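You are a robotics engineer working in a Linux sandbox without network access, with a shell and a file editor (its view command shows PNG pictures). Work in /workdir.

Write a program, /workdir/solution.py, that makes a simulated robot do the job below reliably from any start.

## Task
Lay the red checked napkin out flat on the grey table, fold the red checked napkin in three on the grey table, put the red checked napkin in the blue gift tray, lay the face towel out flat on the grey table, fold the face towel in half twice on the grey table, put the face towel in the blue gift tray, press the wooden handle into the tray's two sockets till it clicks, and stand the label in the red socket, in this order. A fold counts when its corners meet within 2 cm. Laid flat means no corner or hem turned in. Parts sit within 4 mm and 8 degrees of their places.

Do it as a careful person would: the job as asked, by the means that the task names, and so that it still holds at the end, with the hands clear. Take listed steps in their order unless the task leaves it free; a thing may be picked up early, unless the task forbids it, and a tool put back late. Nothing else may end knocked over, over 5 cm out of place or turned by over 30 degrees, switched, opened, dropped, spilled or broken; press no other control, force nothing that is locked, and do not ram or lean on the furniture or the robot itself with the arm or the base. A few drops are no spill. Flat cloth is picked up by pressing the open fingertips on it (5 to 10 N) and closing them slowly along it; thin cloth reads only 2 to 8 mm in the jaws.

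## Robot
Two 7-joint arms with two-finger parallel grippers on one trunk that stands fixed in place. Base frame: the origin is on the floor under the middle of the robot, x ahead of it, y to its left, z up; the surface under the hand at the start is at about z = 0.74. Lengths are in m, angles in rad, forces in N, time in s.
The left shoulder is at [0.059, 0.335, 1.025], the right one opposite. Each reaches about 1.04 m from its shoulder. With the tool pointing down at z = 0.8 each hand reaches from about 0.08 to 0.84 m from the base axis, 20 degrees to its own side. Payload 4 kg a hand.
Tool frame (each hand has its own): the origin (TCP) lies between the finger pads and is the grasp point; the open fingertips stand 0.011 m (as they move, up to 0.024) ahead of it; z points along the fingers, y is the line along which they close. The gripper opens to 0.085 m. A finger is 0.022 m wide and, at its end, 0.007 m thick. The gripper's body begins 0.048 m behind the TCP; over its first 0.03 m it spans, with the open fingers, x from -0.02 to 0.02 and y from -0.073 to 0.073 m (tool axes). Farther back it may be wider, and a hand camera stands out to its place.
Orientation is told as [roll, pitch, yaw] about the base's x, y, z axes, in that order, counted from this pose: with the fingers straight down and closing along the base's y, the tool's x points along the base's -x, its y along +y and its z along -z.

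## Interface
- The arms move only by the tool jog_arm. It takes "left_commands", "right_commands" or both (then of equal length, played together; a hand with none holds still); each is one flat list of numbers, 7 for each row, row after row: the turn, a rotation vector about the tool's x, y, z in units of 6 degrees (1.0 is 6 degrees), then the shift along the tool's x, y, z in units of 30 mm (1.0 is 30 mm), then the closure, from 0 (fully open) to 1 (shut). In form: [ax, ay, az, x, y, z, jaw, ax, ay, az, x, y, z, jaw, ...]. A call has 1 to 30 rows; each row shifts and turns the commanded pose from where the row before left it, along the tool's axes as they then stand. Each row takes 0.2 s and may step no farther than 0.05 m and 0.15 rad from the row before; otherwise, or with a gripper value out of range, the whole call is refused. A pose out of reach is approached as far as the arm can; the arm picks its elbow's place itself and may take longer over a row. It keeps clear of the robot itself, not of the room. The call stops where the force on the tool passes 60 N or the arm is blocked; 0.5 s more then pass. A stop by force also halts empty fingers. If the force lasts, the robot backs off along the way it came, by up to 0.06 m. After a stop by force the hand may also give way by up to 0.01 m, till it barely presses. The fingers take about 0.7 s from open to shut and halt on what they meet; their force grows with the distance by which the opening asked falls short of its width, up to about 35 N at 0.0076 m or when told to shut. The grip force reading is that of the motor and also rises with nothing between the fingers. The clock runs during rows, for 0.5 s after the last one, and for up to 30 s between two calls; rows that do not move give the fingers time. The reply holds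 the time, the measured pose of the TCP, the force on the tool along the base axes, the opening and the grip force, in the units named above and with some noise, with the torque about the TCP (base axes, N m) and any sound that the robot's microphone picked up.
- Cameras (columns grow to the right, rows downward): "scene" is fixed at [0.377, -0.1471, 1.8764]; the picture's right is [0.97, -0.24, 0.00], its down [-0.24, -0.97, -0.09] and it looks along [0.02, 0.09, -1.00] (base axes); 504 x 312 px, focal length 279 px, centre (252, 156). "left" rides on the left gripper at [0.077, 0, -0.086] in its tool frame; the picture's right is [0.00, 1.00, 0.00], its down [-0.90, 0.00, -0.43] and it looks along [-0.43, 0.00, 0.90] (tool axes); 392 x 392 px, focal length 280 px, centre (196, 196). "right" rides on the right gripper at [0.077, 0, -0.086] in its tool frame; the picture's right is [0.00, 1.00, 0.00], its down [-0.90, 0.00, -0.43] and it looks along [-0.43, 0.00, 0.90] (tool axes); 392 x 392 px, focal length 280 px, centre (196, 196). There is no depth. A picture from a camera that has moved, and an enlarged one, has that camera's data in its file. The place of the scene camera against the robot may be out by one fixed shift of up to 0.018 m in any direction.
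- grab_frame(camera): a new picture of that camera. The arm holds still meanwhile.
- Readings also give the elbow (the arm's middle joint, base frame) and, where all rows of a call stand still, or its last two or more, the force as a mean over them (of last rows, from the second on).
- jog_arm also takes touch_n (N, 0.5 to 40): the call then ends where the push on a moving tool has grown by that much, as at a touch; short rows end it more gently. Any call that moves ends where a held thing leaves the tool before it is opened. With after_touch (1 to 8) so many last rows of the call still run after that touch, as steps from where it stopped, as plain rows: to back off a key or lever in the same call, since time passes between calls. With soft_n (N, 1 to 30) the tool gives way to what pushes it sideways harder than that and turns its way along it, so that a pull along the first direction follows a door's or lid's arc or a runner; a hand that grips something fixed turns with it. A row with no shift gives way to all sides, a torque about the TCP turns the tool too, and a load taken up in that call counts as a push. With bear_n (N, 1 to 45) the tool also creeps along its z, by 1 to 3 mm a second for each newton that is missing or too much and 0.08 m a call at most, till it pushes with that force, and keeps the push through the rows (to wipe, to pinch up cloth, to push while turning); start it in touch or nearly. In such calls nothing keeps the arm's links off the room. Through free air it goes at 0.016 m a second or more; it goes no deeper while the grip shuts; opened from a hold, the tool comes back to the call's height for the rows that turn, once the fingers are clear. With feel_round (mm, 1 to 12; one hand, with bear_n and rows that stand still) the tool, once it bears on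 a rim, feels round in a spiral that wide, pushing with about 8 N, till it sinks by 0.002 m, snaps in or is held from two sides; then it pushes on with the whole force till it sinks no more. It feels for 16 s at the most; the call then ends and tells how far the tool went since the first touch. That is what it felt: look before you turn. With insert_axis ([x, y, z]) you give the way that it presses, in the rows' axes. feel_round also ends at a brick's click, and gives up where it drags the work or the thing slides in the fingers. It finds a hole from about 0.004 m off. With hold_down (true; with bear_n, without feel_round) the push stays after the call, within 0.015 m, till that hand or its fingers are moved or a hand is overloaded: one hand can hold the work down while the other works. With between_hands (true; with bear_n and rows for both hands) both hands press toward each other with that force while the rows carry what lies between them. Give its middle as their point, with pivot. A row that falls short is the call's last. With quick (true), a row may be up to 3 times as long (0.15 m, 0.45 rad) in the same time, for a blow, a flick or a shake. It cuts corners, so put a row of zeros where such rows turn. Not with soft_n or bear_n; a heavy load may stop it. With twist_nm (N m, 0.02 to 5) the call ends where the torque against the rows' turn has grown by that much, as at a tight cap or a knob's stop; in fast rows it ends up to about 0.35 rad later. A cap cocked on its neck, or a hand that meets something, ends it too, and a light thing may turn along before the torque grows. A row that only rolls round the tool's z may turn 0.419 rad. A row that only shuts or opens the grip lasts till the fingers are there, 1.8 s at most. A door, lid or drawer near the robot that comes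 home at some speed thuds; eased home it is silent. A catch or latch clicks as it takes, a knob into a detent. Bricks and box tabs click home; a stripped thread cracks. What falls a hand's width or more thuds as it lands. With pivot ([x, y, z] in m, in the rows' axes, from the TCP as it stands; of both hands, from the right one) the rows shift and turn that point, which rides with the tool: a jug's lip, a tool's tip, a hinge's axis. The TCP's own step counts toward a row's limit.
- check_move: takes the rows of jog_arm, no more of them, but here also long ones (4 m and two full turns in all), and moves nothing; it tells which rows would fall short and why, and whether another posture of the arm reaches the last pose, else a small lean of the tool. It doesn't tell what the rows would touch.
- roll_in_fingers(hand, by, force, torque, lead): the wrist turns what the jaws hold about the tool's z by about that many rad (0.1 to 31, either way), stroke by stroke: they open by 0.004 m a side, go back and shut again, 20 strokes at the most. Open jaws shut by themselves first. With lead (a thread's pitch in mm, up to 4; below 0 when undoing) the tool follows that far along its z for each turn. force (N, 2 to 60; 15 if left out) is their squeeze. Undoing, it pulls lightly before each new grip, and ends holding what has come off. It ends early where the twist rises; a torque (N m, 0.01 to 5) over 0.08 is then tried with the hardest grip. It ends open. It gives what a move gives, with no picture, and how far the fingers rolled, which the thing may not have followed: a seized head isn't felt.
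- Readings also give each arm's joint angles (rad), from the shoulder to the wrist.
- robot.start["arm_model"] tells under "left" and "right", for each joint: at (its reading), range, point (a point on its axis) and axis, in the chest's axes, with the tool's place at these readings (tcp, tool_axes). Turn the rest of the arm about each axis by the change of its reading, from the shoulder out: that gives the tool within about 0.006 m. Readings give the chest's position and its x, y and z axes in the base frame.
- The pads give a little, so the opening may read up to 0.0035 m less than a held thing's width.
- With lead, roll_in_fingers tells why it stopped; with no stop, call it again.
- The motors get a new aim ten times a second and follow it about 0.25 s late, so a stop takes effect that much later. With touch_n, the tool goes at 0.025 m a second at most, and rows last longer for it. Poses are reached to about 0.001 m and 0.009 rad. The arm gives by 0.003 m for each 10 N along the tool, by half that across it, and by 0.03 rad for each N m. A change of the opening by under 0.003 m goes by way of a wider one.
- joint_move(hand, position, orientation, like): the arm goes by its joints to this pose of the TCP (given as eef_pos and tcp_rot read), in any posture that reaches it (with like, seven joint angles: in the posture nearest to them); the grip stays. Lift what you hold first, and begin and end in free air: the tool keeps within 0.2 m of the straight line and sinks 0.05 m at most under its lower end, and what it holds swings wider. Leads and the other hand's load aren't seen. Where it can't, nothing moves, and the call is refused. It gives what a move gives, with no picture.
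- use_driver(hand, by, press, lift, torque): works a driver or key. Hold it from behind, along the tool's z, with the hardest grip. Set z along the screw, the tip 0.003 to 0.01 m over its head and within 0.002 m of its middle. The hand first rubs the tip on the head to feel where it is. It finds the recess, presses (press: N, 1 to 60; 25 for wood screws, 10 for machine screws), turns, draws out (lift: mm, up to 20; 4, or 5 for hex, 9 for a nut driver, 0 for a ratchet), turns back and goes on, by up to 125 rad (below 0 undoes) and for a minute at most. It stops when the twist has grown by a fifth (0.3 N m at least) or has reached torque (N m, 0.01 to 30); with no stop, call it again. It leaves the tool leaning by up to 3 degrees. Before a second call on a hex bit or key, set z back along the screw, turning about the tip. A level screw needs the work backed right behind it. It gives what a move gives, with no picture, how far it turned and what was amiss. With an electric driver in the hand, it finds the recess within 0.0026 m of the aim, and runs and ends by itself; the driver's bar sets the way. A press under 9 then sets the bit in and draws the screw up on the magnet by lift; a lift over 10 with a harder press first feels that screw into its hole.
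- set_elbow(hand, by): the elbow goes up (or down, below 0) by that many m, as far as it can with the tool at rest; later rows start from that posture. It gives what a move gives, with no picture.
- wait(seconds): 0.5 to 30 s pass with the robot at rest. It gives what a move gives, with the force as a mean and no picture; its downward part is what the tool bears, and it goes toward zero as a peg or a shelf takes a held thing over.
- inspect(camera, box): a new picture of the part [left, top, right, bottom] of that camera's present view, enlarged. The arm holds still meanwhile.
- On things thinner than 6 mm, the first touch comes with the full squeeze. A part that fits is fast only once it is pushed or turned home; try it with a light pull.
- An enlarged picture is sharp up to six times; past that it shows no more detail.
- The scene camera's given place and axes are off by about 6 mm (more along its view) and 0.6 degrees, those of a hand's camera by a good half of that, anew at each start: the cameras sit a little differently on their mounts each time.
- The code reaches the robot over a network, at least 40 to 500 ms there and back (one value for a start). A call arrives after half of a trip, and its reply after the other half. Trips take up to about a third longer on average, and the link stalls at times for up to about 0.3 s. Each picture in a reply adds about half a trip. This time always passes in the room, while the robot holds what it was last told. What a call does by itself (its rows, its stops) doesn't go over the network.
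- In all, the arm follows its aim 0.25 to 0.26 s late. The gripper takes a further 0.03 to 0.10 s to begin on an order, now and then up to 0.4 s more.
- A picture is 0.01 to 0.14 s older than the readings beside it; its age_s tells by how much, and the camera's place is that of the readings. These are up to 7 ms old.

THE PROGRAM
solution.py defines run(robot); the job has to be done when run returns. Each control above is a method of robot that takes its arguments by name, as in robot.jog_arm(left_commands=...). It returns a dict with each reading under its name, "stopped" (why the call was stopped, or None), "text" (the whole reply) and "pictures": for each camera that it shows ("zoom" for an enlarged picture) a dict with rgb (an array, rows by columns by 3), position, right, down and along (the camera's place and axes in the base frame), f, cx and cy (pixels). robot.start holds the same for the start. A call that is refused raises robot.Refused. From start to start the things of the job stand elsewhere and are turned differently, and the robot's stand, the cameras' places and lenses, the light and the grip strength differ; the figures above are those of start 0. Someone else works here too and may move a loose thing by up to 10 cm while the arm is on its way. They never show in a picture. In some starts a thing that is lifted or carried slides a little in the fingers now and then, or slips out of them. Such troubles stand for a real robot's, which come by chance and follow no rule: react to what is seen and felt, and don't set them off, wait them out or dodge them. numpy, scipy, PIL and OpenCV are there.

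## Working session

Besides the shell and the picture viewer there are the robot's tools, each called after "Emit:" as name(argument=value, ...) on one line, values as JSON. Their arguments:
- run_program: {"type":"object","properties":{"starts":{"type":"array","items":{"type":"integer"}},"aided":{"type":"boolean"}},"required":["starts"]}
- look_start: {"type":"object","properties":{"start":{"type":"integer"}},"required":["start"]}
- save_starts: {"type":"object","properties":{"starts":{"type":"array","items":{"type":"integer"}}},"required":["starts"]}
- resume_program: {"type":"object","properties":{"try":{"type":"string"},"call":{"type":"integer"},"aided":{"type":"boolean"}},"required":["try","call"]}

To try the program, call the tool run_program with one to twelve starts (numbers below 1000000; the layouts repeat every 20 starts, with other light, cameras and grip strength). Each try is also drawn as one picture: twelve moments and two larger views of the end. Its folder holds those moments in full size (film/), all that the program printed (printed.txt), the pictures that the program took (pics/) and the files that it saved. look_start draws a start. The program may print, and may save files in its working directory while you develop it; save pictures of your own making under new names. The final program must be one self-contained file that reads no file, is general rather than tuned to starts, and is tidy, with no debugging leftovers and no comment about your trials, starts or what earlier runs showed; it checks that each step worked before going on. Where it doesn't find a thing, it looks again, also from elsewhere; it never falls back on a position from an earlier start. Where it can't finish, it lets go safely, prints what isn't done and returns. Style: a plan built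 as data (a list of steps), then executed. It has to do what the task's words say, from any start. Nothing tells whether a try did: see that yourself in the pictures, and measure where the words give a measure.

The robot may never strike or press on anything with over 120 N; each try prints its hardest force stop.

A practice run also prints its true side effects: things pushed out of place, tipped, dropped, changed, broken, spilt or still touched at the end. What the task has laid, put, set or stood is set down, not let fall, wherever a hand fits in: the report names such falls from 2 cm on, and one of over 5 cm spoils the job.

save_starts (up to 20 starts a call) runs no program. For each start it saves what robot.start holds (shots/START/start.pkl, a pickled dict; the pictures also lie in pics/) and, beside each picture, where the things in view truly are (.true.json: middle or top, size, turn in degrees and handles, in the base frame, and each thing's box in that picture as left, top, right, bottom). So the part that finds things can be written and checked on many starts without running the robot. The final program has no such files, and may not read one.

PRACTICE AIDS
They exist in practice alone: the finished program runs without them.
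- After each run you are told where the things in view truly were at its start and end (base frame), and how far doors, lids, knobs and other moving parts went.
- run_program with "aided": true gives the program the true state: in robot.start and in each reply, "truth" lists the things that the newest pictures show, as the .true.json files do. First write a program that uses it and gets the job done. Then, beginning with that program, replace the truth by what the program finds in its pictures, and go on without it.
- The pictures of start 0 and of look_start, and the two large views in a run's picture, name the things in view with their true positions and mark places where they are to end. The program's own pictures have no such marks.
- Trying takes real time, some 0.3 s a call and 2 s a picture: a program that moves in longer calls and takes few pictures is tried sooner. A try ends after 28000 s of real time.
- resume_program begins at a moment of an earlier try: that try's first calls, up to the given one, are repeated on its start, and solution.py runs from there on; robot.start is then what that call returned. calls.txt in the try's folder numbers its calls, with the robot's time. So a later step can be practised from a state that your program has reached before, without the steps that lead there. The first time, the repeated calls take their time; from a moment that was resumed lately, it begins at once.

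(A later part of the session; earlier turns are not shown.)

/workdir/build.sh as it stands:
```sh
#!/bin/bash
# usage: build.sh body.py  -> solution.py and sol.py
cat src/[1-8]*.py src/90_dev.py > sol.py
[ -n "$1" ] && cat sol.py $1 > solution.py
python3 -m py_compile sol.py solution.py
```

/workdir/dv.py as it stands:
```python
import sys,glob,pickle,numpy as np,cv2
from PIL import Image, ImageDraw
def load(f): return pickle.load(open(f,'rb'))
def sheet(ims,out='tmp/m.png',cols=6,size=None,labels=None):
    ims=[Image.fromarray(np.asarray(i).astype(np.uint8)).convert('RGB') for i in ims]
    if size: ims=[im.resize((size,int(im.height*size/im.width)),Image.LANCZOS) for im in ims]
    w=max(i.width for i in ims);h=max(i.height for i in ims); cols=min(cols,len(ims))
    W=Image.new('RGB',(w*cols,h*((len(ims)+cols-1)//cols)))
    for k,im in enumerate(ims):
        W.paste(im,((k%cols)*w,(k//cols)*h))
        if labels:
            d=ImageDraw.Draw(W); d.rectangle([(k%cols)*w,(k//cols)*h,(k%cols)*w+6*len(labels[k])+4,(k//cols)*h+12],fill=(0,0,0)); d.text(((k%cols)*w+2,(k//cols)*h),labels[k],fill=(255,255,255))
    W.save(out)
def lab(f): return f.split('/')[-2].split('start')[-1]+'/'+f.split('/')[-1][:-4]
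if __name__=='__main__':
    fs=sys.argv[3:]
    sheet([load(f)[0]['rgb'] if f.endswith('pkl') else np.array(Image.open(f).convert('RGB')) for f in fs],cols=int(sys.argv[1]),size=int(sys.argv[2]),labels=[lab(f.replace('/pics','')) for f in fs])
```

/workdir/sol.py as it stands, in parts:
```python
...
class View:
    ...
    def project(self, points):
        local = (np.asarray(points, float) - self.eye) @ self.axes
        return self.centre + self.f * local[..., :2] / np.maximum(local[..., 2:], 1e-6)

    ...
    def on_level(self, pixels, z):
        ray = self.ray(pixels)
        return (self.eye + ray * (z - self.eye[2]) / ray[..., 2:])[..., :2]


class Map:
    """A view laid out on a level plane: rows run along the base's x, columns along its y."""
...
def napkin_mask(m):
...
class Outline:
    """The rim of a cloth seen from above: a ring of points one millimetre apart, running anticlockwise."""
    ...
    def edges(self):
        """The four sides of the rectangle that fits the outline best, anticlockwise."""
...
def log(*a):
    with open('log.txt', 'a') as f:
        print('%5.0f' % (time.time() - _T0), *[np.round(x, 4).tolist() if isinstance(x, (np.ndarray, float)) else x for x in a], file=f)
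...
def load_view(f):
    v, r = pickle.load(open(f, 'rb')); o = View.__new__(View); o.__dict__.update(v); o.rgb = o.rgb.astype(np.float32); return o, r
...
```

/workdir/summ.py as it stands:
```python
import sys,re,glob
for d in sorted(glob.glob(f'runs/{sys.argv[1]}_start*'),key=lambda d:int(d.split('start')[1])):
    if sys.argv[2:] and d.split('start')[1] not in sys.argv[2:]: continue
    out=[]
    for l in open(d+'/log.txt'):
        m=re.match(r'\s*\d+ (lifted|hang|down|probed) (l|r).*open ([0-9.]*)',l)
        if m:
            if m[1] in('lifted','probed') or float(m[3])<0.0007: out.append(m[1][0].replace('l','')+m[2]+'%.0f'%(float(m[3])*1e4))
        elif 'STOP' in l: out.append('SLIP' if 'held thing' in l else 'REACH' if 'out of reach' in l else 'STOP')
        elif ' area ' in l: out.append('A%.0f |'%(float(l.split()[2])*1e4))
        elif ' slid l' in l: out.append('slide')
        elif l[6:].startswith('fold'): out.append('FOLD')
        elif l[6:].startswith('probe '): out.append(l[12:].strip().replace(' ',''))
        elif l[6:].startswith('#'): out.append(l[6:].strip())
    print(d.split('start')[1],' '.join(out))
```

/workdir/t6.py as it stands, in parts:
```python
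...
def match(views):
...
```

View /workdir/start0/pics/000_scene.png

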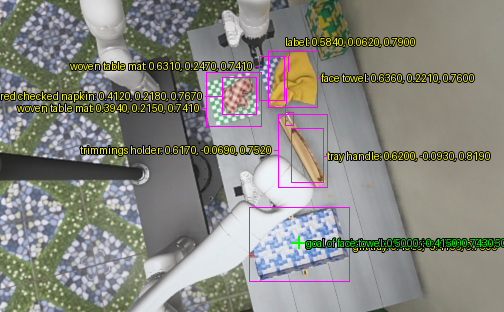

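```bash
cd /workdir && cat shots/0/pics/*scene.true.json | python3 -m json.tool --compact | head -c 5000; ls runs | tail -14; ls runs/017_start8 | head -60; python3 summ.py 017
```

```text
{"time_s":0.0,"things":[{"name":"red checked napkin","centre":[0.412,0.218,0.767],"corners":[[0.465,0.173,0.745],[0.479,0.267,0.779],[0.362,0.267,0.744],[0.366,0.149,0.744]],"top_z":0.809,"box":[222,77,256,114]},{"name":"grey table","top":[0.605,-0.1,0.74],"size":[1.28,0.65],"yaw":-90.0},{"name":"blue gift tray","top":[0.5,-0.415,0.743],"size":[0.182,0.34],"yaw":-90.0},{"name":"face towel","centre":[0.636,0.221,0.76],"corners":[[0.738,0.332,0.757],[0.635,0.331,0.746],[0.535,0.151,0.753],[0.718,0.106,0.743]],"top_z":0.801,"box":[268,51,317,107]},{"name":"label","centre":[0.584,0.062,0.79],"size":[0.05,0.005,0.09],"yaw":-76.0,"tilt":2,"foot_top_z":[0.744,0.836],"box":[285,112,293,125]},{"name":"tray handle","centre":[0.62,-0.093,0.819],"size":[0.235,0.007,0.147],"yaw":-76.0,"tilt":3,"foot_top_z":[0.745,0.892],"box":[291,128,323,182]},{"name":"woven table mat","centre":[0.394,0.215,0.741],"size":[0.19,0.19,0.003],"yaw":-89.0,"tilt":0,"foot_top_z":[0.74,0.743],"box":[206,72,261,126]},{"name":"woven table mat","centre":[0.631,0.247,0.741],"size":[0.19,0.19,0.003],"yaw":-86.0,"tilt":0,"foot_top_z":[0.74,0.743],"box":[259,56,284,100]},{"name":"trimmings holder","centre":[0.617,-0.069,0.752],"size":[0.313,0.05,0.024],"yaw":-76.0,"tilt":0,"foot_top_z":[0.74,0.764],"box":[278,114,327,187]},{"name":"gift tray","centre":[0.492,-0.415,0.769],"size":[0.246,0.37,0.058],"yaw":-90.0,"tilt":0,"foot_top_z":[0.74,0.797],"box":[249,207,349,281]}]}
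015_start11
016_start1
017_start0
017_start1
017_start10
017_start11
017_start2
017_start3
017_start4
017_start5
017_start6
017_start7
017_start8
017_start9
calls.txt
film
film.png
log.txt
o_002.png
o_004.png
o_006.png
o_008.png
o_010.png
o_012.png
o_014.png
o_016.png
o_018.png
o_020.png
o_022.png
pics
printed.txt
solution.py
v001.pkl
v002.pkl
v003.pkl
v004.pkl
v005.pkl
v006.pkl
v007.pkl
v008.pkl
v009.pkl
v010.pkl
v011.pkl
v012.pkl
v013.pkl
v014.pkl
v015.pkl
v016.pkl
v017.pkl
v018.pkl
v019.pkl
v020.pkl
v021.pkl
v022.pkl
0 A372 | l75 r2 r45 A748 | slide A773 | FOLD l36 r36 A384 | (0.035,0.01,7,0)0True l40 pl40 (0.045,-0.006,8,0)1True l72 pl72 (0.045,-0.006,16,0.13)0True r66 pr66 A384 | FOLD l45 r69 A175 |
1 A363 | SLIP l45 r0 r0 r3 A389 | l47 r0 r0 SLIP r0 A401 | l42 r8 A409 | l37 r38 A715 | slide A762 | l40 r42 A753 | FOLD l42 r39 A393 | (0.05,0.012,10,0)0True l100 pl100 (0.045,-0.006,8,0.13)1True l72 pl72 (0.04,0.01,20,0)0True r40 pr40 A388 | FOLD l85 r80 REACH A181 |
2 A383 | l45 r1 r41 SLIP hr0 A399 | l41 r65 A513 | l47 r0 r55 SLIP hr0 A340 | l67 r81 A359 | l35 r46 A748 | FOLD l38 r41 A391 | (0.045,-0.006,8,0)0True l104 pl104 (0.045,-0.006,16,0.13)1True l79 pl76 (0.035,0.01,7,0)0True r42 pr42 A384 | FOLD REACH l0 r0 l75 r108 A212 |
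3 A380 | SLIP l35 r0 r49 A697 | slide A773 | FOLD l35 r41 A395 | (0.045,-0.006,16,0.13)1True l43 pl43 (0.035,0.01,7,0)0True l39 pl39 (0.045,-0.006,8,0)1True r66 pr66 A393 | FOLD A393 |
4 A388 | l45 r0 r35 A405 | l33 r39 A757 | FOLD l37 r67 REACH REACH REACH A389 | (0.04,0.01,20,0)1True l86 pl82 (0.05,0.012,10,0)0True l86 pl86 (0.045,-0.006,8,0.13)1True REACH REACH REACH r3 pr3 REACH REACH REACH A389 | FOLD REACH REACH l1 r0 REACH REACH l1 r1 REACH REACH l1 r0 REACH REACH REACH A355 |
5 A383 | l37 r11 SLIP hl2 hr0 A80 | l0 l0 l35 A331 | l73 r0 r52 A352 | l41 r42 A505 | l41 r36 A566 | REACH l37 r35 A762 | FOLD l43 r31 A377 | (0.035,0.01,7,0)1True l46 pl46 (0.045,-0.006,8,0)0True l85 pl85 (0.045,-0.006,16,0.13)1True r78 pr78 A376 | FOLD l105 r80 A169 |
6 A135 | l0 l0 l1 A127 | l0 l20 A189 | r19 A217 | r1 r23 A210 | l0 r16 l17 A317 | l0 r16 l19 A217 | l19 r1 r18 A643 | slide A682 | FOLD l23 r21 A422 | FOLD l22 r0 r22 A193 | (0.035,0.01,7,0)1True l24 pl24 (0.045,-0.006,8,0.13)1False A190 |
7 A134 | l15 A196 | l23 A247 | l17 A321 | l25 r0 r20 A419 | l21 r18 A564 | SLIP l1 r9 l10 hl0 hr5 A198 | l20 r21 A276 | l19 r21 A238 | l28 r20 A274 | l12 r25 A457 |
8 A131 | l15 A208 | l29 A355 | l0 r16 l18 A590 | l0 r2 l19 r21 A552 | l14 r15 A643 | slide A688 | l15 r20 SLIP dl2 A665 | slide A694 | l6 r0 l19 r23 A603 | l18 r14 A634 |
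9 A131 | l23 A238 | l14 r18 A256 | l0 r21 l26 A487 | l97 r14
10 A161 | l19 A296 | l18 r23 A337 | l17 r16 A448 | SLIP l13 r1 r18 A622 | slide A685 | SLIP l2 r0 l18 r0 r18 A520 | l20 r18 A556 | l19 r13 A625 | slide A694 | SLIP l0 r15 l20 A642 | FOLD l20 r14 A413 | FOLD l16 r13 A190 | (0.045,-0.006,16,0.13)1True l77 pl76 (0.05,0.012,10,0)1True r28 pr28 A176 |
11 A148 | l19 A218 | l22 r15 A594 | l15 r17 A649 | slide A684 | l18 r17 A642 | slide A699 | l16 r0 r13 A638 | slide A691 | FOLD l16 r16 A453 | FOLD A459 | (0.04,0.01,20,0)1True l16 pl16 (0.045,-0.006,8,0)1True r13 pr13 A434 |
```

```bash
cd /workdir && for k in 0 1 2 3 5; do ls runs/017_start$k/v*.pkl | tail -7 | head -3 | tr '\n' ' '; ls runs/017_start$k/v*.pkl | tail -1; done > tmp/list.txt; cat tmp/list.txt; python3 dv.py 4 330 $(cat tmp/list.txt)
```

```text
runs/017_start0/v009.pkl runs/017_start0/v010.pkl runs/017_start0/v011.pkl runs/017_start0/v015.pkl
runs/017_start1/v017.pkl runs/017_start1/v018.pkl runs/017_start1/v019.pkl runs/017_start1/v023.pkl
runs/017_start2/v015.pkl runs/017_start2/v016.pkl runs/017_start2/v017.pkl runs/017_start2/v021.pkl
runs/017_start3/v009.pkl runs/017_start3/v010.pkl runs/017_start3/v011.pkl runs/017_start3/v015.pkl
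runs/017_start5/v019.pkl runs/017_start5/v020.pkl runs/017_start5/v021.pkl runs/017_start5/v025.pkl
```

View /workdir/tmp/m.png

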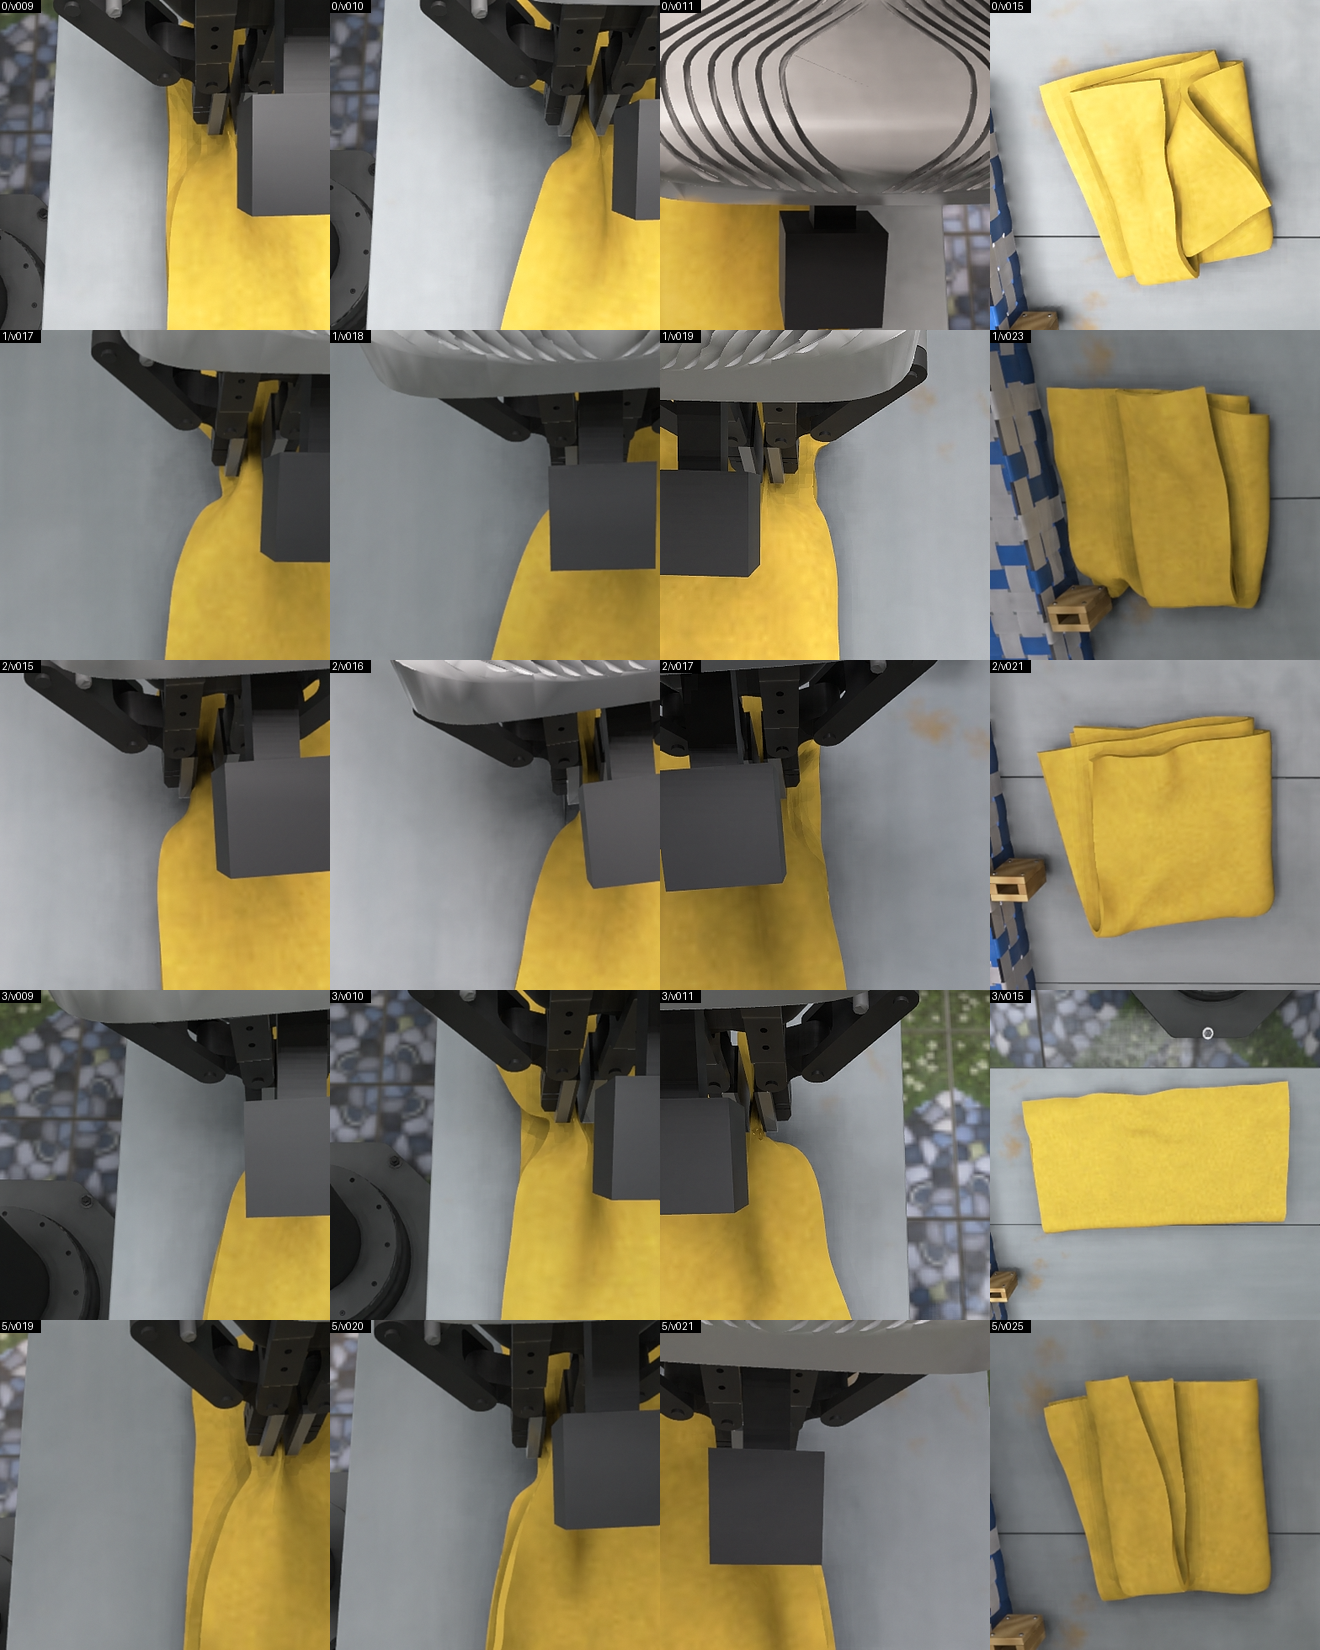

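```bash
cd /workdir && head -c 1500 runs/017_start8/calls.txt; echo; sed -n 1,40p runs/017_start8/log.txt | cut -c1-260; cat > t11.py <<'E'
import re,glob,collections
R=[]
for d in glob.glob('runs/017_start*'):
    k=int(d.split('start')[1])
    if k<6: continue
    cur=None
    for l in open(d+'/log.txt'):
        if l[6:].startswith('pinch'): cur=l[12:].strip(); pitch={}
        m=re.match(r'\s*\d+ touch (\w+) .* p (\[.*?\]) err .* F (\[.*?\])',l)
        if m: pitch[m[1]]=(eval(m[2]),eval(m[3]))
        m=re.match(r'\s*\d+ lifted (\w+) .*open ([0-9.]*)',l)
        if m: R.append((cur,m[1],float(m[2]),k,pitch[m[1]]))
for r in sorted(R,key=lambda r:r[0]):
    if r[2]<0.0007: print(r)
for i,n in enumerate(('gap','margin','force','tilt','steps','follow','attempt')):
    c=collections.defaultdict(list)
    for r in R:
        v=eval(r[0].replace(') ',',').replace('(','').replace(', ',',').replace(' ',','))
        if v[6]==0 or n=='attempt': c[v[i]].append(r[2]>0.0007)
    print(n,{k:'%d/%d'%(sum(x),len(x)) for k,x in sorted(c.items())})
E
python3 t11.py
```

```text
1 3.5 s jog_arm
2 6.8 s jog_arm
3 8.8 s jog_arm
4 11.8 s jog_arm
5 12.0 s grab_frame
6 12.5 s inspect
7 15.6 s jog_arm
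8 17.0 s jog_arm
9 18.3 s jog_arm
10 25.3 s jog_arm
11 26.8 s jog_arm
12 32.1 s jog_arm
13 36.8 s jog_arm
14 38.0 s jog_arm
15 39.6 s jog_arm
16 41.0 s jog_arm
17 43.8 s jog_arm
18 44.0 s grab_frame
19 44.6 s inspect
20 48.9 s jog_arm
21 50.7 s jog_arm
22 52.0 s jog_arm
23 53.2 s jog_arm
24 54.3 s jog_arm
25 60.5 s jog_arm
26 65.2 s jog_arm
27 66.4 s jog_arm
28 68.2 s jog_arm
29 69.4 s jog_arm
30 73.9 s jog_arm
31 74.0 s grab_frame
32 74.7 s inspect
33 79.4 s jog_arm
34 80.8 s jog_arm
35 82.1 s jog_arm
36 88.9 s jog_arm
37 90.0 s jog_arm
38 90.8 s jog_arm
39 92.3 s jog_arm
40 93.5 s jog_arm
41 95.5 s jog_arm
42 96.6 s jog_arm
43 99.8 s jog_arm
44 101.8 s jog_arm
45 102.8 s jog_arm
46 108.9 s jog_arm
47 110.1 s jog_arm
48 116.6 s jog_arm
49 117.4 s jog_arm
50 118.5 s jog_arm
51 120.1 s jog_arm
52 121.4 s jog_arm
53 124.6 s jog_arm
54 124.8 s grab_frame
55 129.2 s inspect
56 135.1 s jog_arm
57 136.8 s jog_arm
58 138.0 s jog_arm
59 144.4 s jog_arm
60 145.5 s jog_arm
61 146.8 s jog_arm
62 148.4 s jog_arm
63 149.6 s jog_arm
64 156.1 s jog_arm
65 157.1 s jog_arm
66 161.2 s jog_arm
67 162.5 s jog_arm
68 163.4 s jog_arm
69 169.5 s jog_arm
70 170.7 s jog_arm
71 172.5 s jog_arm
72 173.5 s jog_arm
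73 174.6 s jog_arm
74 176.2 s jog_arm
75 177.5 s jog_arm
76 180.7 s jog_arm
77 180.8 s grab_frame
78 181.6 s inspect
79 186.0 s jog_arm
80 187.5 s jog_arm
81 188.8 s jog_arm
8
    0 cached 8
   12 pushed right t 6.8 p [0.729, -0.104, 0.759, 0.002, -0.502, -0.004] err [-0.0, -0.4, -0.3, 2.0, -2.0, -4.0] F [-0.4, -0.2, -0.5] open 0.0853 q [0.1, 1.1, -0.5, 1.4, 1.3, 0.6, 1.8]  
   25 area 0.0131 len [0.1107, 0.0443, 0.1083, 0.0664] fault [0.0105, 0.0099, 0.0385, 0.0136] mid [0.417, 0.2233] True
   25 choice 0.0601 [[0.354, 0.265]] False
   34 pinch (0.021, 0.011, 6.0, 0) 6 0 0
   49 touch left t 18.3 p [0.368, 0.249, 0.77, 0.7, -0.005, -0.004] err [0.1, 0.0, 1.7, 0.0, 0.0, 0.0] F [0.5, 0.0, 5.5] open 0.0211 q [0.1, 0.6, -0.2, 2.3, 0.3, 0.3, 1.8]  
  103 shut left t 25.3 p [0.368, 0.249, 0.77, 0.698, -0.002, 0.0] err [0.1, -0.0, 1.9, 0.0, 0.0, 0.0] F [0.4, -0.1, 6.2] open 0.0049 q [0.1, 0.6, -0.2, 2.3, 0.3, 0.3, 1.8]  
  118 lifted left t 26.8 p [0.369, 0.247, 0.78, 0.698, 0.0, 0.004] err [-0.9, -0.1, 0.1, 0.0, 2.0, 4.0] F [0.1, 0.0, 0.7] open 0.0015 q [0.1, 0.6, -0.2, 2.3, 0.3, 0.4, 1.9]  
  172 hang left t 32.1 p [0.461, -0.249, 1.135, 0.0, -0.217, -0.314] err [1.0, 0.7, -0.2, 0.0, -0.2, 1.5] F [0.2, 0.3, -0.1] open 0.0015 q [0.8, 0.8, -0.6, 0.5, 0.5, 1.5, 2.1]  
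  233 area 0.0208 len [0.1808, 0.1196, 0.1622, 0.1127] fault [0.0159, 0.0154, 0.0161, 0.0161] mid [0.4688, 0.0109] True
  233 choice 0.1647 [[0.507, -0.087]] False
  239 pinch (0.027, 0.011, 10.0, 0) 3 1 0
  258 touch left t 52.0 p [0.505, -0.064, 0.765, 0.126, -0.004, -0.005] err [-0.2, 0.1, 2.9, 0.0, 0.0, 0.0] F [-1.1, 0.9, 9.7] open 0.0273 q [0.5, 1.0, -0.5, 1.3, 0.5, 1.0, 1.9]  
  266 shut left t 53.2 p [0.504, -0.053, 0.766, 0.124, -0.005, -0.015] err [0.1, -0.4, 3.0, 0.0, 0.0, 0.0] F [1.0, -2.9, 9.9] open 0.0029 q [0.4, 1.0, -0.5, 1.3, 0.5, 0.9, 1.9]  
  273 lifted left t 54.3 p [0.503, -0.046, 0.77, 0.122, 0.003, -0.004] err [-0.9, 3.5, -4.3, -2.0, 8.0, 11.0] F [0.6, 0.1, -0.8] open 0.0029 q [0.4, 1.0, -0.5, 1.3, 0.5, 1.0, 2.0]  
  321 hang left t 60.5 p [0.462, -0.252, 1.129, 3.14, 0.211, 0.305] err [1.9, -1.8, -6.1, -1.6, -5.8, -10.5] F [-0.1, -0.6, 0.8] open 0.0022 q [0.9, 0.8, -0.1, 0.5, 0.1, 1.5, -1.0]  
  388 area 0.0355 len [0.2356, 0.1277, 0.211, 0.1717] fault [0.0435, 0.0435, 0.0455, 0.0047] mid [0.4927, -0.0211] True
  388 choice 0.3817 [[0.422, 0.09], [0.393, -0.058]] False
  402 pinch (0.027, 0.007, 6.0, 0) 3 0 0
  421 touch left t 82.1 p [0.443, 0.095, 0.768, 1.381, 0.29, 0.003] err [0.0, 0.2, 1.7, 0.0, 0.0, 0.0] F [0.2, 1.5, 5.8] open 0.0273 q [0.1, 0.8, -0.4, 1.9, 0.0, 0.4, 1.4]  
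  421 touch right t 82.1 p [0.411, -0.069, 0.767, -1.763, 0.454, 0.0] err [-0.2, -0.2, 2.3, 0.0, 0.0, 0.0] F [-1.2, -1.4, 7.7] open 0.0276 q [-0.0, 0.8, -0.6, 2.2, -0.1, 0.0, 1.1]  
  463 shut left t 88.9 p [0.444, 0.095, 0.768, 1.384, 0.284, 0.004] err [0.2, 0.0, 1.9, 0.0, 0.0, 0.0] F [1.5, 0.2, 6.2] open 0.0 q [0.1, 0.8, -0.4, 1.9, 0.0, 0.5, 1.4]  
  463 shut right t 88.9 p [0.412, -0.068, 0.767, -1.763, 0.457, 0.004] err [-0.1, 0.1, 1.9, 0.0, 0.0, 0.0] F [-0.4, 0.6, 6.2] open 0.0016 q [-0.0, 0.8, -0.6, 2.2, -0.1, 0.0, 1.1]  
  470 lifted left t 90.0 p [0.445, 0.094, 0.776, 1.384, 0.285, 0.009] err [-1.3, -0.6, -1.8, 0.0, 1.0, 5.0] F [0.6, -0.1, 0.2] open 0.0 q [0.1, 0.8, -0.4, 1.9, 0.0, 0.5, 1.4]  
  470 lifted right t 90.0 p [0.413, -0.07, 0.776, -1.766, 0.455, 0.0] err [-1.4, -1.1, -1.2, -3.0, -2.0, -4.0] F [0.4, 0.3, -0.3] open 0.0016 q [-0.0, 0.8, -0.6, 2.2, -0.1, 0.0, 1.1]  
  476 pinch (0.031, 0.007, 6.0, 0) 3 0 1
  492 touch left t 93.5 p [0.45, 0.09, 0.768, 1.377, 0.304, 0.007] err [-0.0, 0.1, 1.5, 0.0, 0.0, 0.0] F [-0.2, 1.0, 5.0] open 0.0315 q [0.1, 0.8, -0.4, 1.9, 0.0, 0.5, 1.4]  
  507 shut left t 95.5 p [0.45, 0.09, 0.77, 1.37, 0.304, 0.002] err [0.1, -0.1, 2.0, 0.0, 0.0, 0.0] F [0.4, -0.7, 6.7] open 0.0048 q [0.1, 0.8, -0.4, 1.9, 0.0, 0.5, 1.4]  
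  516 lifted left t 96.6 p [0.452, 0.09, 0.778, 1.372, 0.304, 0.002] err [-1.3, 0.3, -1.5, 2.0, 0.0, 0.0] F [0.0, -0.4, -0.1] open 0.0018 q [0.1, 0.8, -0.4, 1.9, 0.0, 0.5, 1.4]  
  552 stretched 0.1454 0.1986
  557 hang left t 102.8 p [0.491, -0.026, 1.087, 1.578, 0.129, 0.0] err [0.6, 0.9, -0.5, 7.2, -1.1, 0.0] F [0.7, 0.3, 0.4] open 0.0018 q [0.4, 0.6, -0.4, 1.0, 0.1, 1.5, 0.8]  
  557 hang right t 102.8 p [0.49, -0.224, 1.087, -1.57, 0.131, 0.002] err [0.0, -0.7, -0.4, 0.8, 0.9, 2.0] F [0.6, 0.7, 0.6] open 0.0016 q [-0.2, 0.3, -0.5, 1.4, 0.0, 1.4, 1.3]  
  592 down left t 108.9 p [0.385, -0.028, 0.772, 1.576, 0.135, 0.004] err [0.0, -1.1, 0.3, 5.2, 4.9, 4.0] F [-0.2, 0.4, 0.1] open 0.0018 q [0.6, 0.8, -0.3, 1.8, 0.3, 0.5, 0.6]  
  592 down right t 108.9 p [0.385, -0.222, 0.772, -1.573, 0.138, 0.002] err [-0.3, 1.2, 0.4, -2.2, 7.9, 2.0] F [-0.4, -0.3, 0.8] open 0.0016 q [-0.1, 0.6, -0.3, 2.2, 0.2, 0.3, 1.2]  
  657 area 0.059 len [0.2516, 0.2657, 0.2703, 0.1999] fault [0.0199, 0.0154, 0.0154, 0.0199] mid [0.467, -0.1051] True
  657 choice 0.7217 [[0.593, -0.209], [0.384, -0.243]] False
  667 pinch (0.021, 0.011, 6.0, 0) 3 0 0
  686 touch left t 138.0 p [0.377, -0.223, 0.767, 3.299, 0.154, 0.0] err [-0.1, 0.0, 1.6, 0.0, 0.0, 0.0] F [-0.9, 0.3, 5.2] open 0.0211 q [1.4, 1.1, 0.5, 1.1, -0.4, 1.0, -1.0]  
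  686 touch right t 138.0 p [0.594, -0.188, 0.766, 0.161, 0.145, -0.002] err [-0.2, -0.0, 2.0, 0.0, 0.0, 0.0] F [-1.4, -0.2, 6.8] open 0.0217 q [-0.1, 1.1, -0.7, 1.2, 0.6, 1.2, 2.6]  
  725 shut left t 144.4 p [0.378, -0.223, 0.766, 3.299, 0.153, 0.006] err [-0.0, 0.1, 1.6, 0.0, 0.0, 0.0] F [-0.3, 0.9, 5.4] open 0.0 q [1.4, 1.1, 0.5, 1.1, -0.4, 1.0, -1.0]  
('(0.021, 0.007, 10.0, 0) 3 1 0', 'left', 0.0002, 10, ([0.339, -0.041, 0.767, 1.561, 0.297, 0.003], [-0.6, 2.6, 9.9]))
('(0.021, 0.007, 10.0, 0) 3 1 0', 'right', 0.0, 10, ([0.339, -0.263, 0.765, -1.579, -0.003, -0.002], [-0.7, -0.7, 11.3]))
('(0.021, 0.007, 10.0, 0) 3 1 0', 'left', 0.0001, 7, ([0.572, -0.07, 0.766, 1.462, 0.443, 0.002], [-1.5, 5.5, 9.6]))
('(0.021, 0.007, 10.0, 0) 3 1 0', 'left', 0.0, 6, ([0.355, 0.166, 0.769, 2.558, -0.007, 0.005], [0.0, 0.8, 8.7]))
('(0.021, 0.007, 10.0, 0) 6 0 0', 'left', 0.0, 10, ([0.664, 0.001, 0.766, 1.565, 0.154, -0.005], [-1.1, 1.2, 9.3]))
('(0.021, 0.007, 6.0, 0) 6 0 0', 'left', 0.0006, 8, ([0.457, -0.01, 0.765, 1.459, -0.005, -0.003], [-0.7, 0.3, 7.4]))
('(0.021, 0.007, 6.0, 0) 6 0 0', 'right', 0.0, 8, ([0.431, -0.245, 0.766, -1.681, 0.15, 0.009], [-1.1, -1.2, 6.8]))
('(0.021, 0.007, 6.0, 0) 6 1 0', 'right', 0.0001, 6, ([0.478, -0.122, 0.766, -1.812, 0.15, -0.007], [-0.8, -0.3, 6.3]))
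('(0.021, 0.011, 10.0, 0) 6 0 0', 'right', 0.0001, 10, ([0.563, -0.091, 0.767, -0.087, 0.295, -0.004], [-0.7, -0.7, 10.8]))
('(0.021, 0.011, 6.0, 0) 3 0 0', 'left', 0.0, 8, ([0.377, -0.223, 0.767, 3.299, 0.154, 0.0], [-0.9, 0.3, 5.2]))
('(0.021, 0.011, 6.0, 0) 3 0 0', 'right', 0.0002, 8, ([0.594, -0.188, 0.766, 0.161, 0.145, -0.002], [-1.4, -0.2, 6.8]))
('(0.021, 0.011, 6.0, 0) 6 0 0', 'right', 0.0, 11, ([0.661, -0.262, 0.766, -1.559, 0.148, 0.002], [-0.9, -1.7, 5.6]))
('(0.024, 0.009, 7, 0) 4 1 0', 'right', 0.0, 6, ([0.32, -0.238, 0.766, -1.58, -0.143, 0.003], [-0.1, -0.4, 9.7]))
('(0.025, 0.007, 10.0, 0) 3 1 1', 'right', 0.0, 10, ([0.345, -0.262, 0.765, -1.581, 0.004, 0.002], [-0.5, -0.1, 11.8]))
('(0.027, 0.007, 10.0, 0) 3 1 0', 'left', 0.0, 6, ([0.495, 0.275, 0.764, 2.246, 0.002, 0.0], [-2.2, 0.2, 11.4]))
('(0.027, 0.007, 6.0, 0) 3 0 0', 'left', 0.0, 8, ([0.443, 0.095, 0.768, 1.381, 0.29, 0.003], [0.2, 1.5, 5.8]))
('(0.027, 0.007, 6.0, 0) 3 1 0', 'right', 0.0001, 6, ([0.448, -0.18, 0.765, -2.608, 0.002, -0.007], [-0.4, -0.4, 6.7]))
('(0.027, 0.007, 6.0, 0) 6 0 0', 'right', 0.0, 7, ([0.523, -0.084, 0.768, -1.239, 0.297, 0.003], [-0.5, -0.7, 8.5]))
('(0.027, 0.011, 10.0, 0) 3 1 0', 'left', 0.0, 6, ([0.468, -0.115, 0.768, 2.958, 0.3, 0.005], [-2.4, 0.4, 10.0]))
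('(0.027, 0.011, 10.0, 0) 6 0 0', 'left', 0.0, 6, ([0.495, -0.084, 0.767, 1.717, 0.599, -0.004], [-0.6, 1.8, 8.6]))
('(0.027, 0.011, 10.0, 0) 6 1 0', 'left', 0.0, 9, ([0.509, -0.091, 0.767, 2.466, 0.304, 0.0], [-2.0, 1.4, 8.8]))
('(0.031, 0.007, 10.0, 0) 3 1 1', 'left', 0.0, 6, ([0.488, 0.27, 0.763, 2.248, 0.0, 0.004], [-0.4, 2.3, 10.5]))
('(0.035, 0.007, 10.0, 0) 3 1 2', 'left', 0.0001, 6, ([0.481, 0.266, 0.763, 2.245, -0.002, 0.004], [-2.7, 1.3, 10.5]))
gap {0.021: '23/35', 0.024: '9/10', 0.027: '30/37', 0.035: '1/1', 0.04: '1/1', 0.045: '2/2', 0.05: '1/1'}
margin {-0.006: '2/2', 0.007: '28/40', 0.009: '9/10', 0.01: '2/2', 0.011: '25/32', 0.012: '1/1'}
force {6.0: '18/27', 7: '10/11', 8: '1/1', 10.0: '36/46', 16: '1/1', 20: '1/1'}
tilt {0: '66/86', 0.13: '1/1'}
steps {3: '20/30', 4: '14/15', 6: '33/42'}
follow {0: '24/34', 1: '43/53'}
attempt {0: '67/87', 1: '18/20', 2: '1/2'}
```

```bash
cd /workdir && cat > t12.py <<'E'
import sys,numpy as np,cv2,pickle,glob
from sol import *
from dv import sheet
ims=[];labs=[]
for k,vs in ((8,(12,14,16,18,20,22)),(10,(10,12,16,18,20,22)),(11,(8,10,12,14,16,18))):
    for v in vs:
        f=f'runs/017_start{k}/v{v:03d}.pkl'
        view,r=load_view(f)
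        c=view.on_level(np.array([196,196.]),0.742)
        m=Map(view,0.742,(c[0]-0.165,c[0]+0.165),(c[1]-0.165,c[1]+0.165))
        ims.append(np.clip(m.rgb,0,255)[:330,:330]); labs.append(f'{k}/{v}')
sheet(ims,'tmp/m.png',6,None,labs)
E
./build.sh body.py; python3 t12.py; grep -h "choice\|slid l\|area" runs/017_start8/log.txt | cut -c1-150 | tail -14
```

```text
  657 choice 0.7217 [[0.593, -0.209], [0.384, -0.243]] False
  945 area 0.0552 len [0.2017, 0.2557, 0.2377, 0.2643] fault [0.0171, 0.0179, 0.0179, 0.0151] mid [0.4628, -0.1317] True
  945 choice 0.3774 [[0.58, -0.056], [0.553, -0.227]] False
 1144 area 0.0643 len [0.2699, 0.2523, 0.2553, 0.2398] fault [0.0129, 0.0118, 0.0136, 0.0136] mid [0.5562, -0.1326] True
 1177 slid left t 231.8 p [0.336, -0.01, 0.768, 1.555, 0.304, -0.007] err [0.2, -0.1, 0.8, 0.0, 0.0, 0.0] F [1.3, -0.7, 2.8] open 0.0116 q [0.6, 0.7, 
 1192 area 0.0688 len [0.2598, 0.26, 0.2598, 0.2688] fault [0.004, 0.0159, 0.0159, 0.005] mid [0.4469, -0.1336] True
 1192 choice 0.9938 [[0.321, -0.013], [0.32, -0.247]] True
 1294 area 0.0665 len [0.2435, 0.2608, 0.2588, 0.2677] fault [0.0061, 0.0164, 0.0164, 0.0058] mid [0.4619, -0.1389] True
 1323 slid left t 276.4 p [0.679, -0.041, 0.768, 1.463, 0.302, 0.0] err [-0.1, -0.1, 1.8, 0.0, 0.0, 0.0] F [-0.5, -0.4, 6.1] open 0.0122 q [0.4, 1.2, 
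 1335 area 0.0694 len [0.2588, 0.2635, 0.2612, 0.2672] fault [0.0101, 0.0161, 0.0161, 0.0054] mid [0.5544, -0.1414] True
 1335 choice 0.9498 [[0.415, -0.239], [0.439, -0.01]] True
 1589 area 0.0603 len [0.2224, 0.265, 0.2393, 0.2621] fault [0.0146, 0.0182, 0.0182, 0.0146] mid [0.4473, -0.1297] True
 1589 choice 0.7018 [[0.557, -0.25], [0.564, -0.044]] False
 1746 area 0.0634 len [0.2317, 0.2651, 0.2561, 0.2608] fault [0.0125, 0.0192, 0.0192, 0.0125] mid [0.5514, -0.1066] True
```

View /workdir/tmp/m.png

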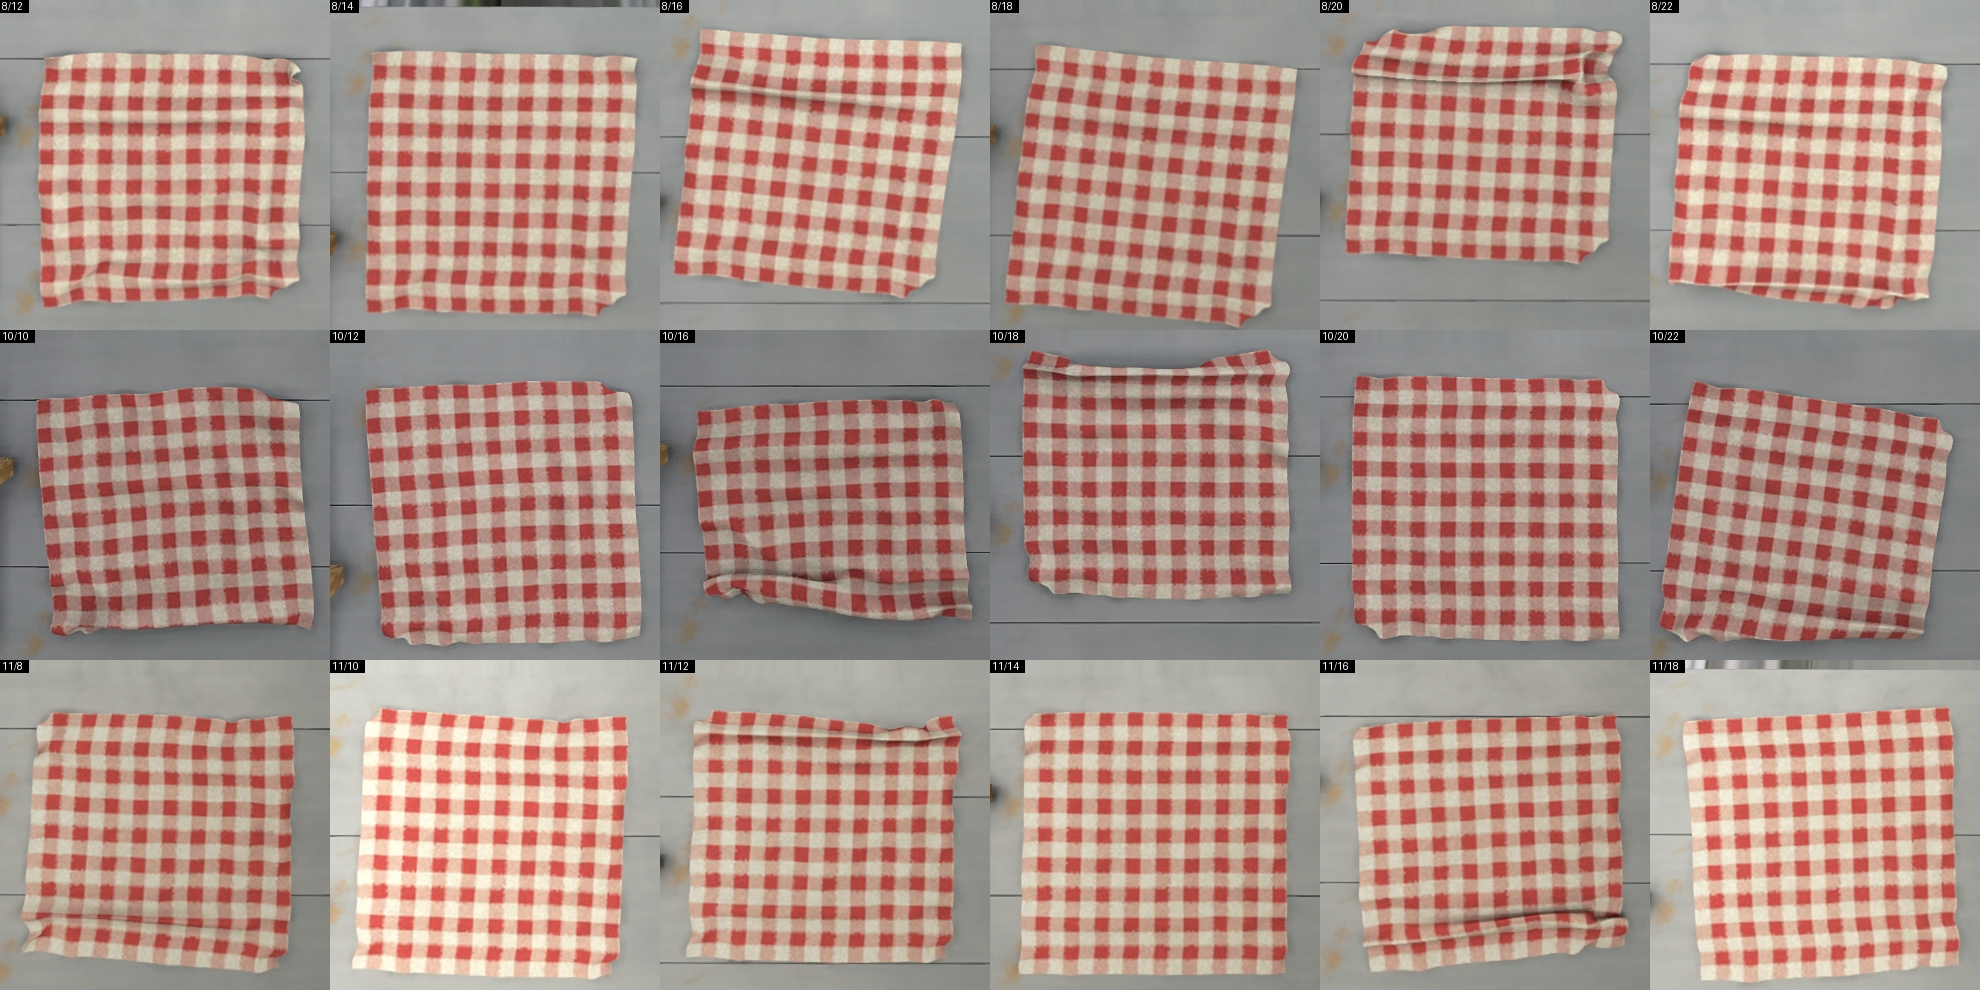

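```bash
cd /workdir && cat > t12.py <<'E'
import sys,numpy as np,cv2,pickle,glob
from sol import *
from dv import sheet
ims=[];labs=[]
for k,v,cs in ((8,12,[(1,1)]),(8,14,[(1,1)]),(8,16,[(1,1)]),(8,18,[(1,1)]),(8,20,[(1,1)]),(8,22,[(1,1)]),(10,12,[(-1,1),(1,-1)]),(10,18,[(1,-1)]),(10,20,[(-1,1),(1,-1)]),(10,22,[(-1,1)]),(11,8,[(-1,-1)]),(11,10,[(-1,-1),(1,1)]),(11,12,[(-1,-1)]),(11,14,[(-1,-1)]),(11,16,[(-1,-1)])):
    view,r=load_view(f'runs/017_start{k}/v{v:03d}.pkl')
    c=view.on_level(np.array([196,196.]),0.742)
    m=Map(view,0.742,(c[0]-0.18,c[0]+0.18),(c[1]-0.18,c[1]+0.18)); o=Outline(m,napkin_mask(m))
    for s in cs:
        p=max([e.ends[0] for e in o.edges()],key=lambda p:p@np.array(s))-0.025*np.array(s)
        x,y=np.meshgrid(p[0]+np.linspace(-.04,.04,300),p[1]+np.linspace(-.04,.04,300),indexing='ij')
        px=view.project(np.stack([x,y,x*0+.742],-1)).astype(np.float32)
        ims.append(np.clip(cv2.remap(view.rgb,px[...,0],px[...,1],cv2.INTER_CUBIC),0,255)); labs.append(f'{k}/{v}')
sheet(ims,'tmp/m.png',6,None,labs)
E
python3 t12.py
```

```text
(no output)
```

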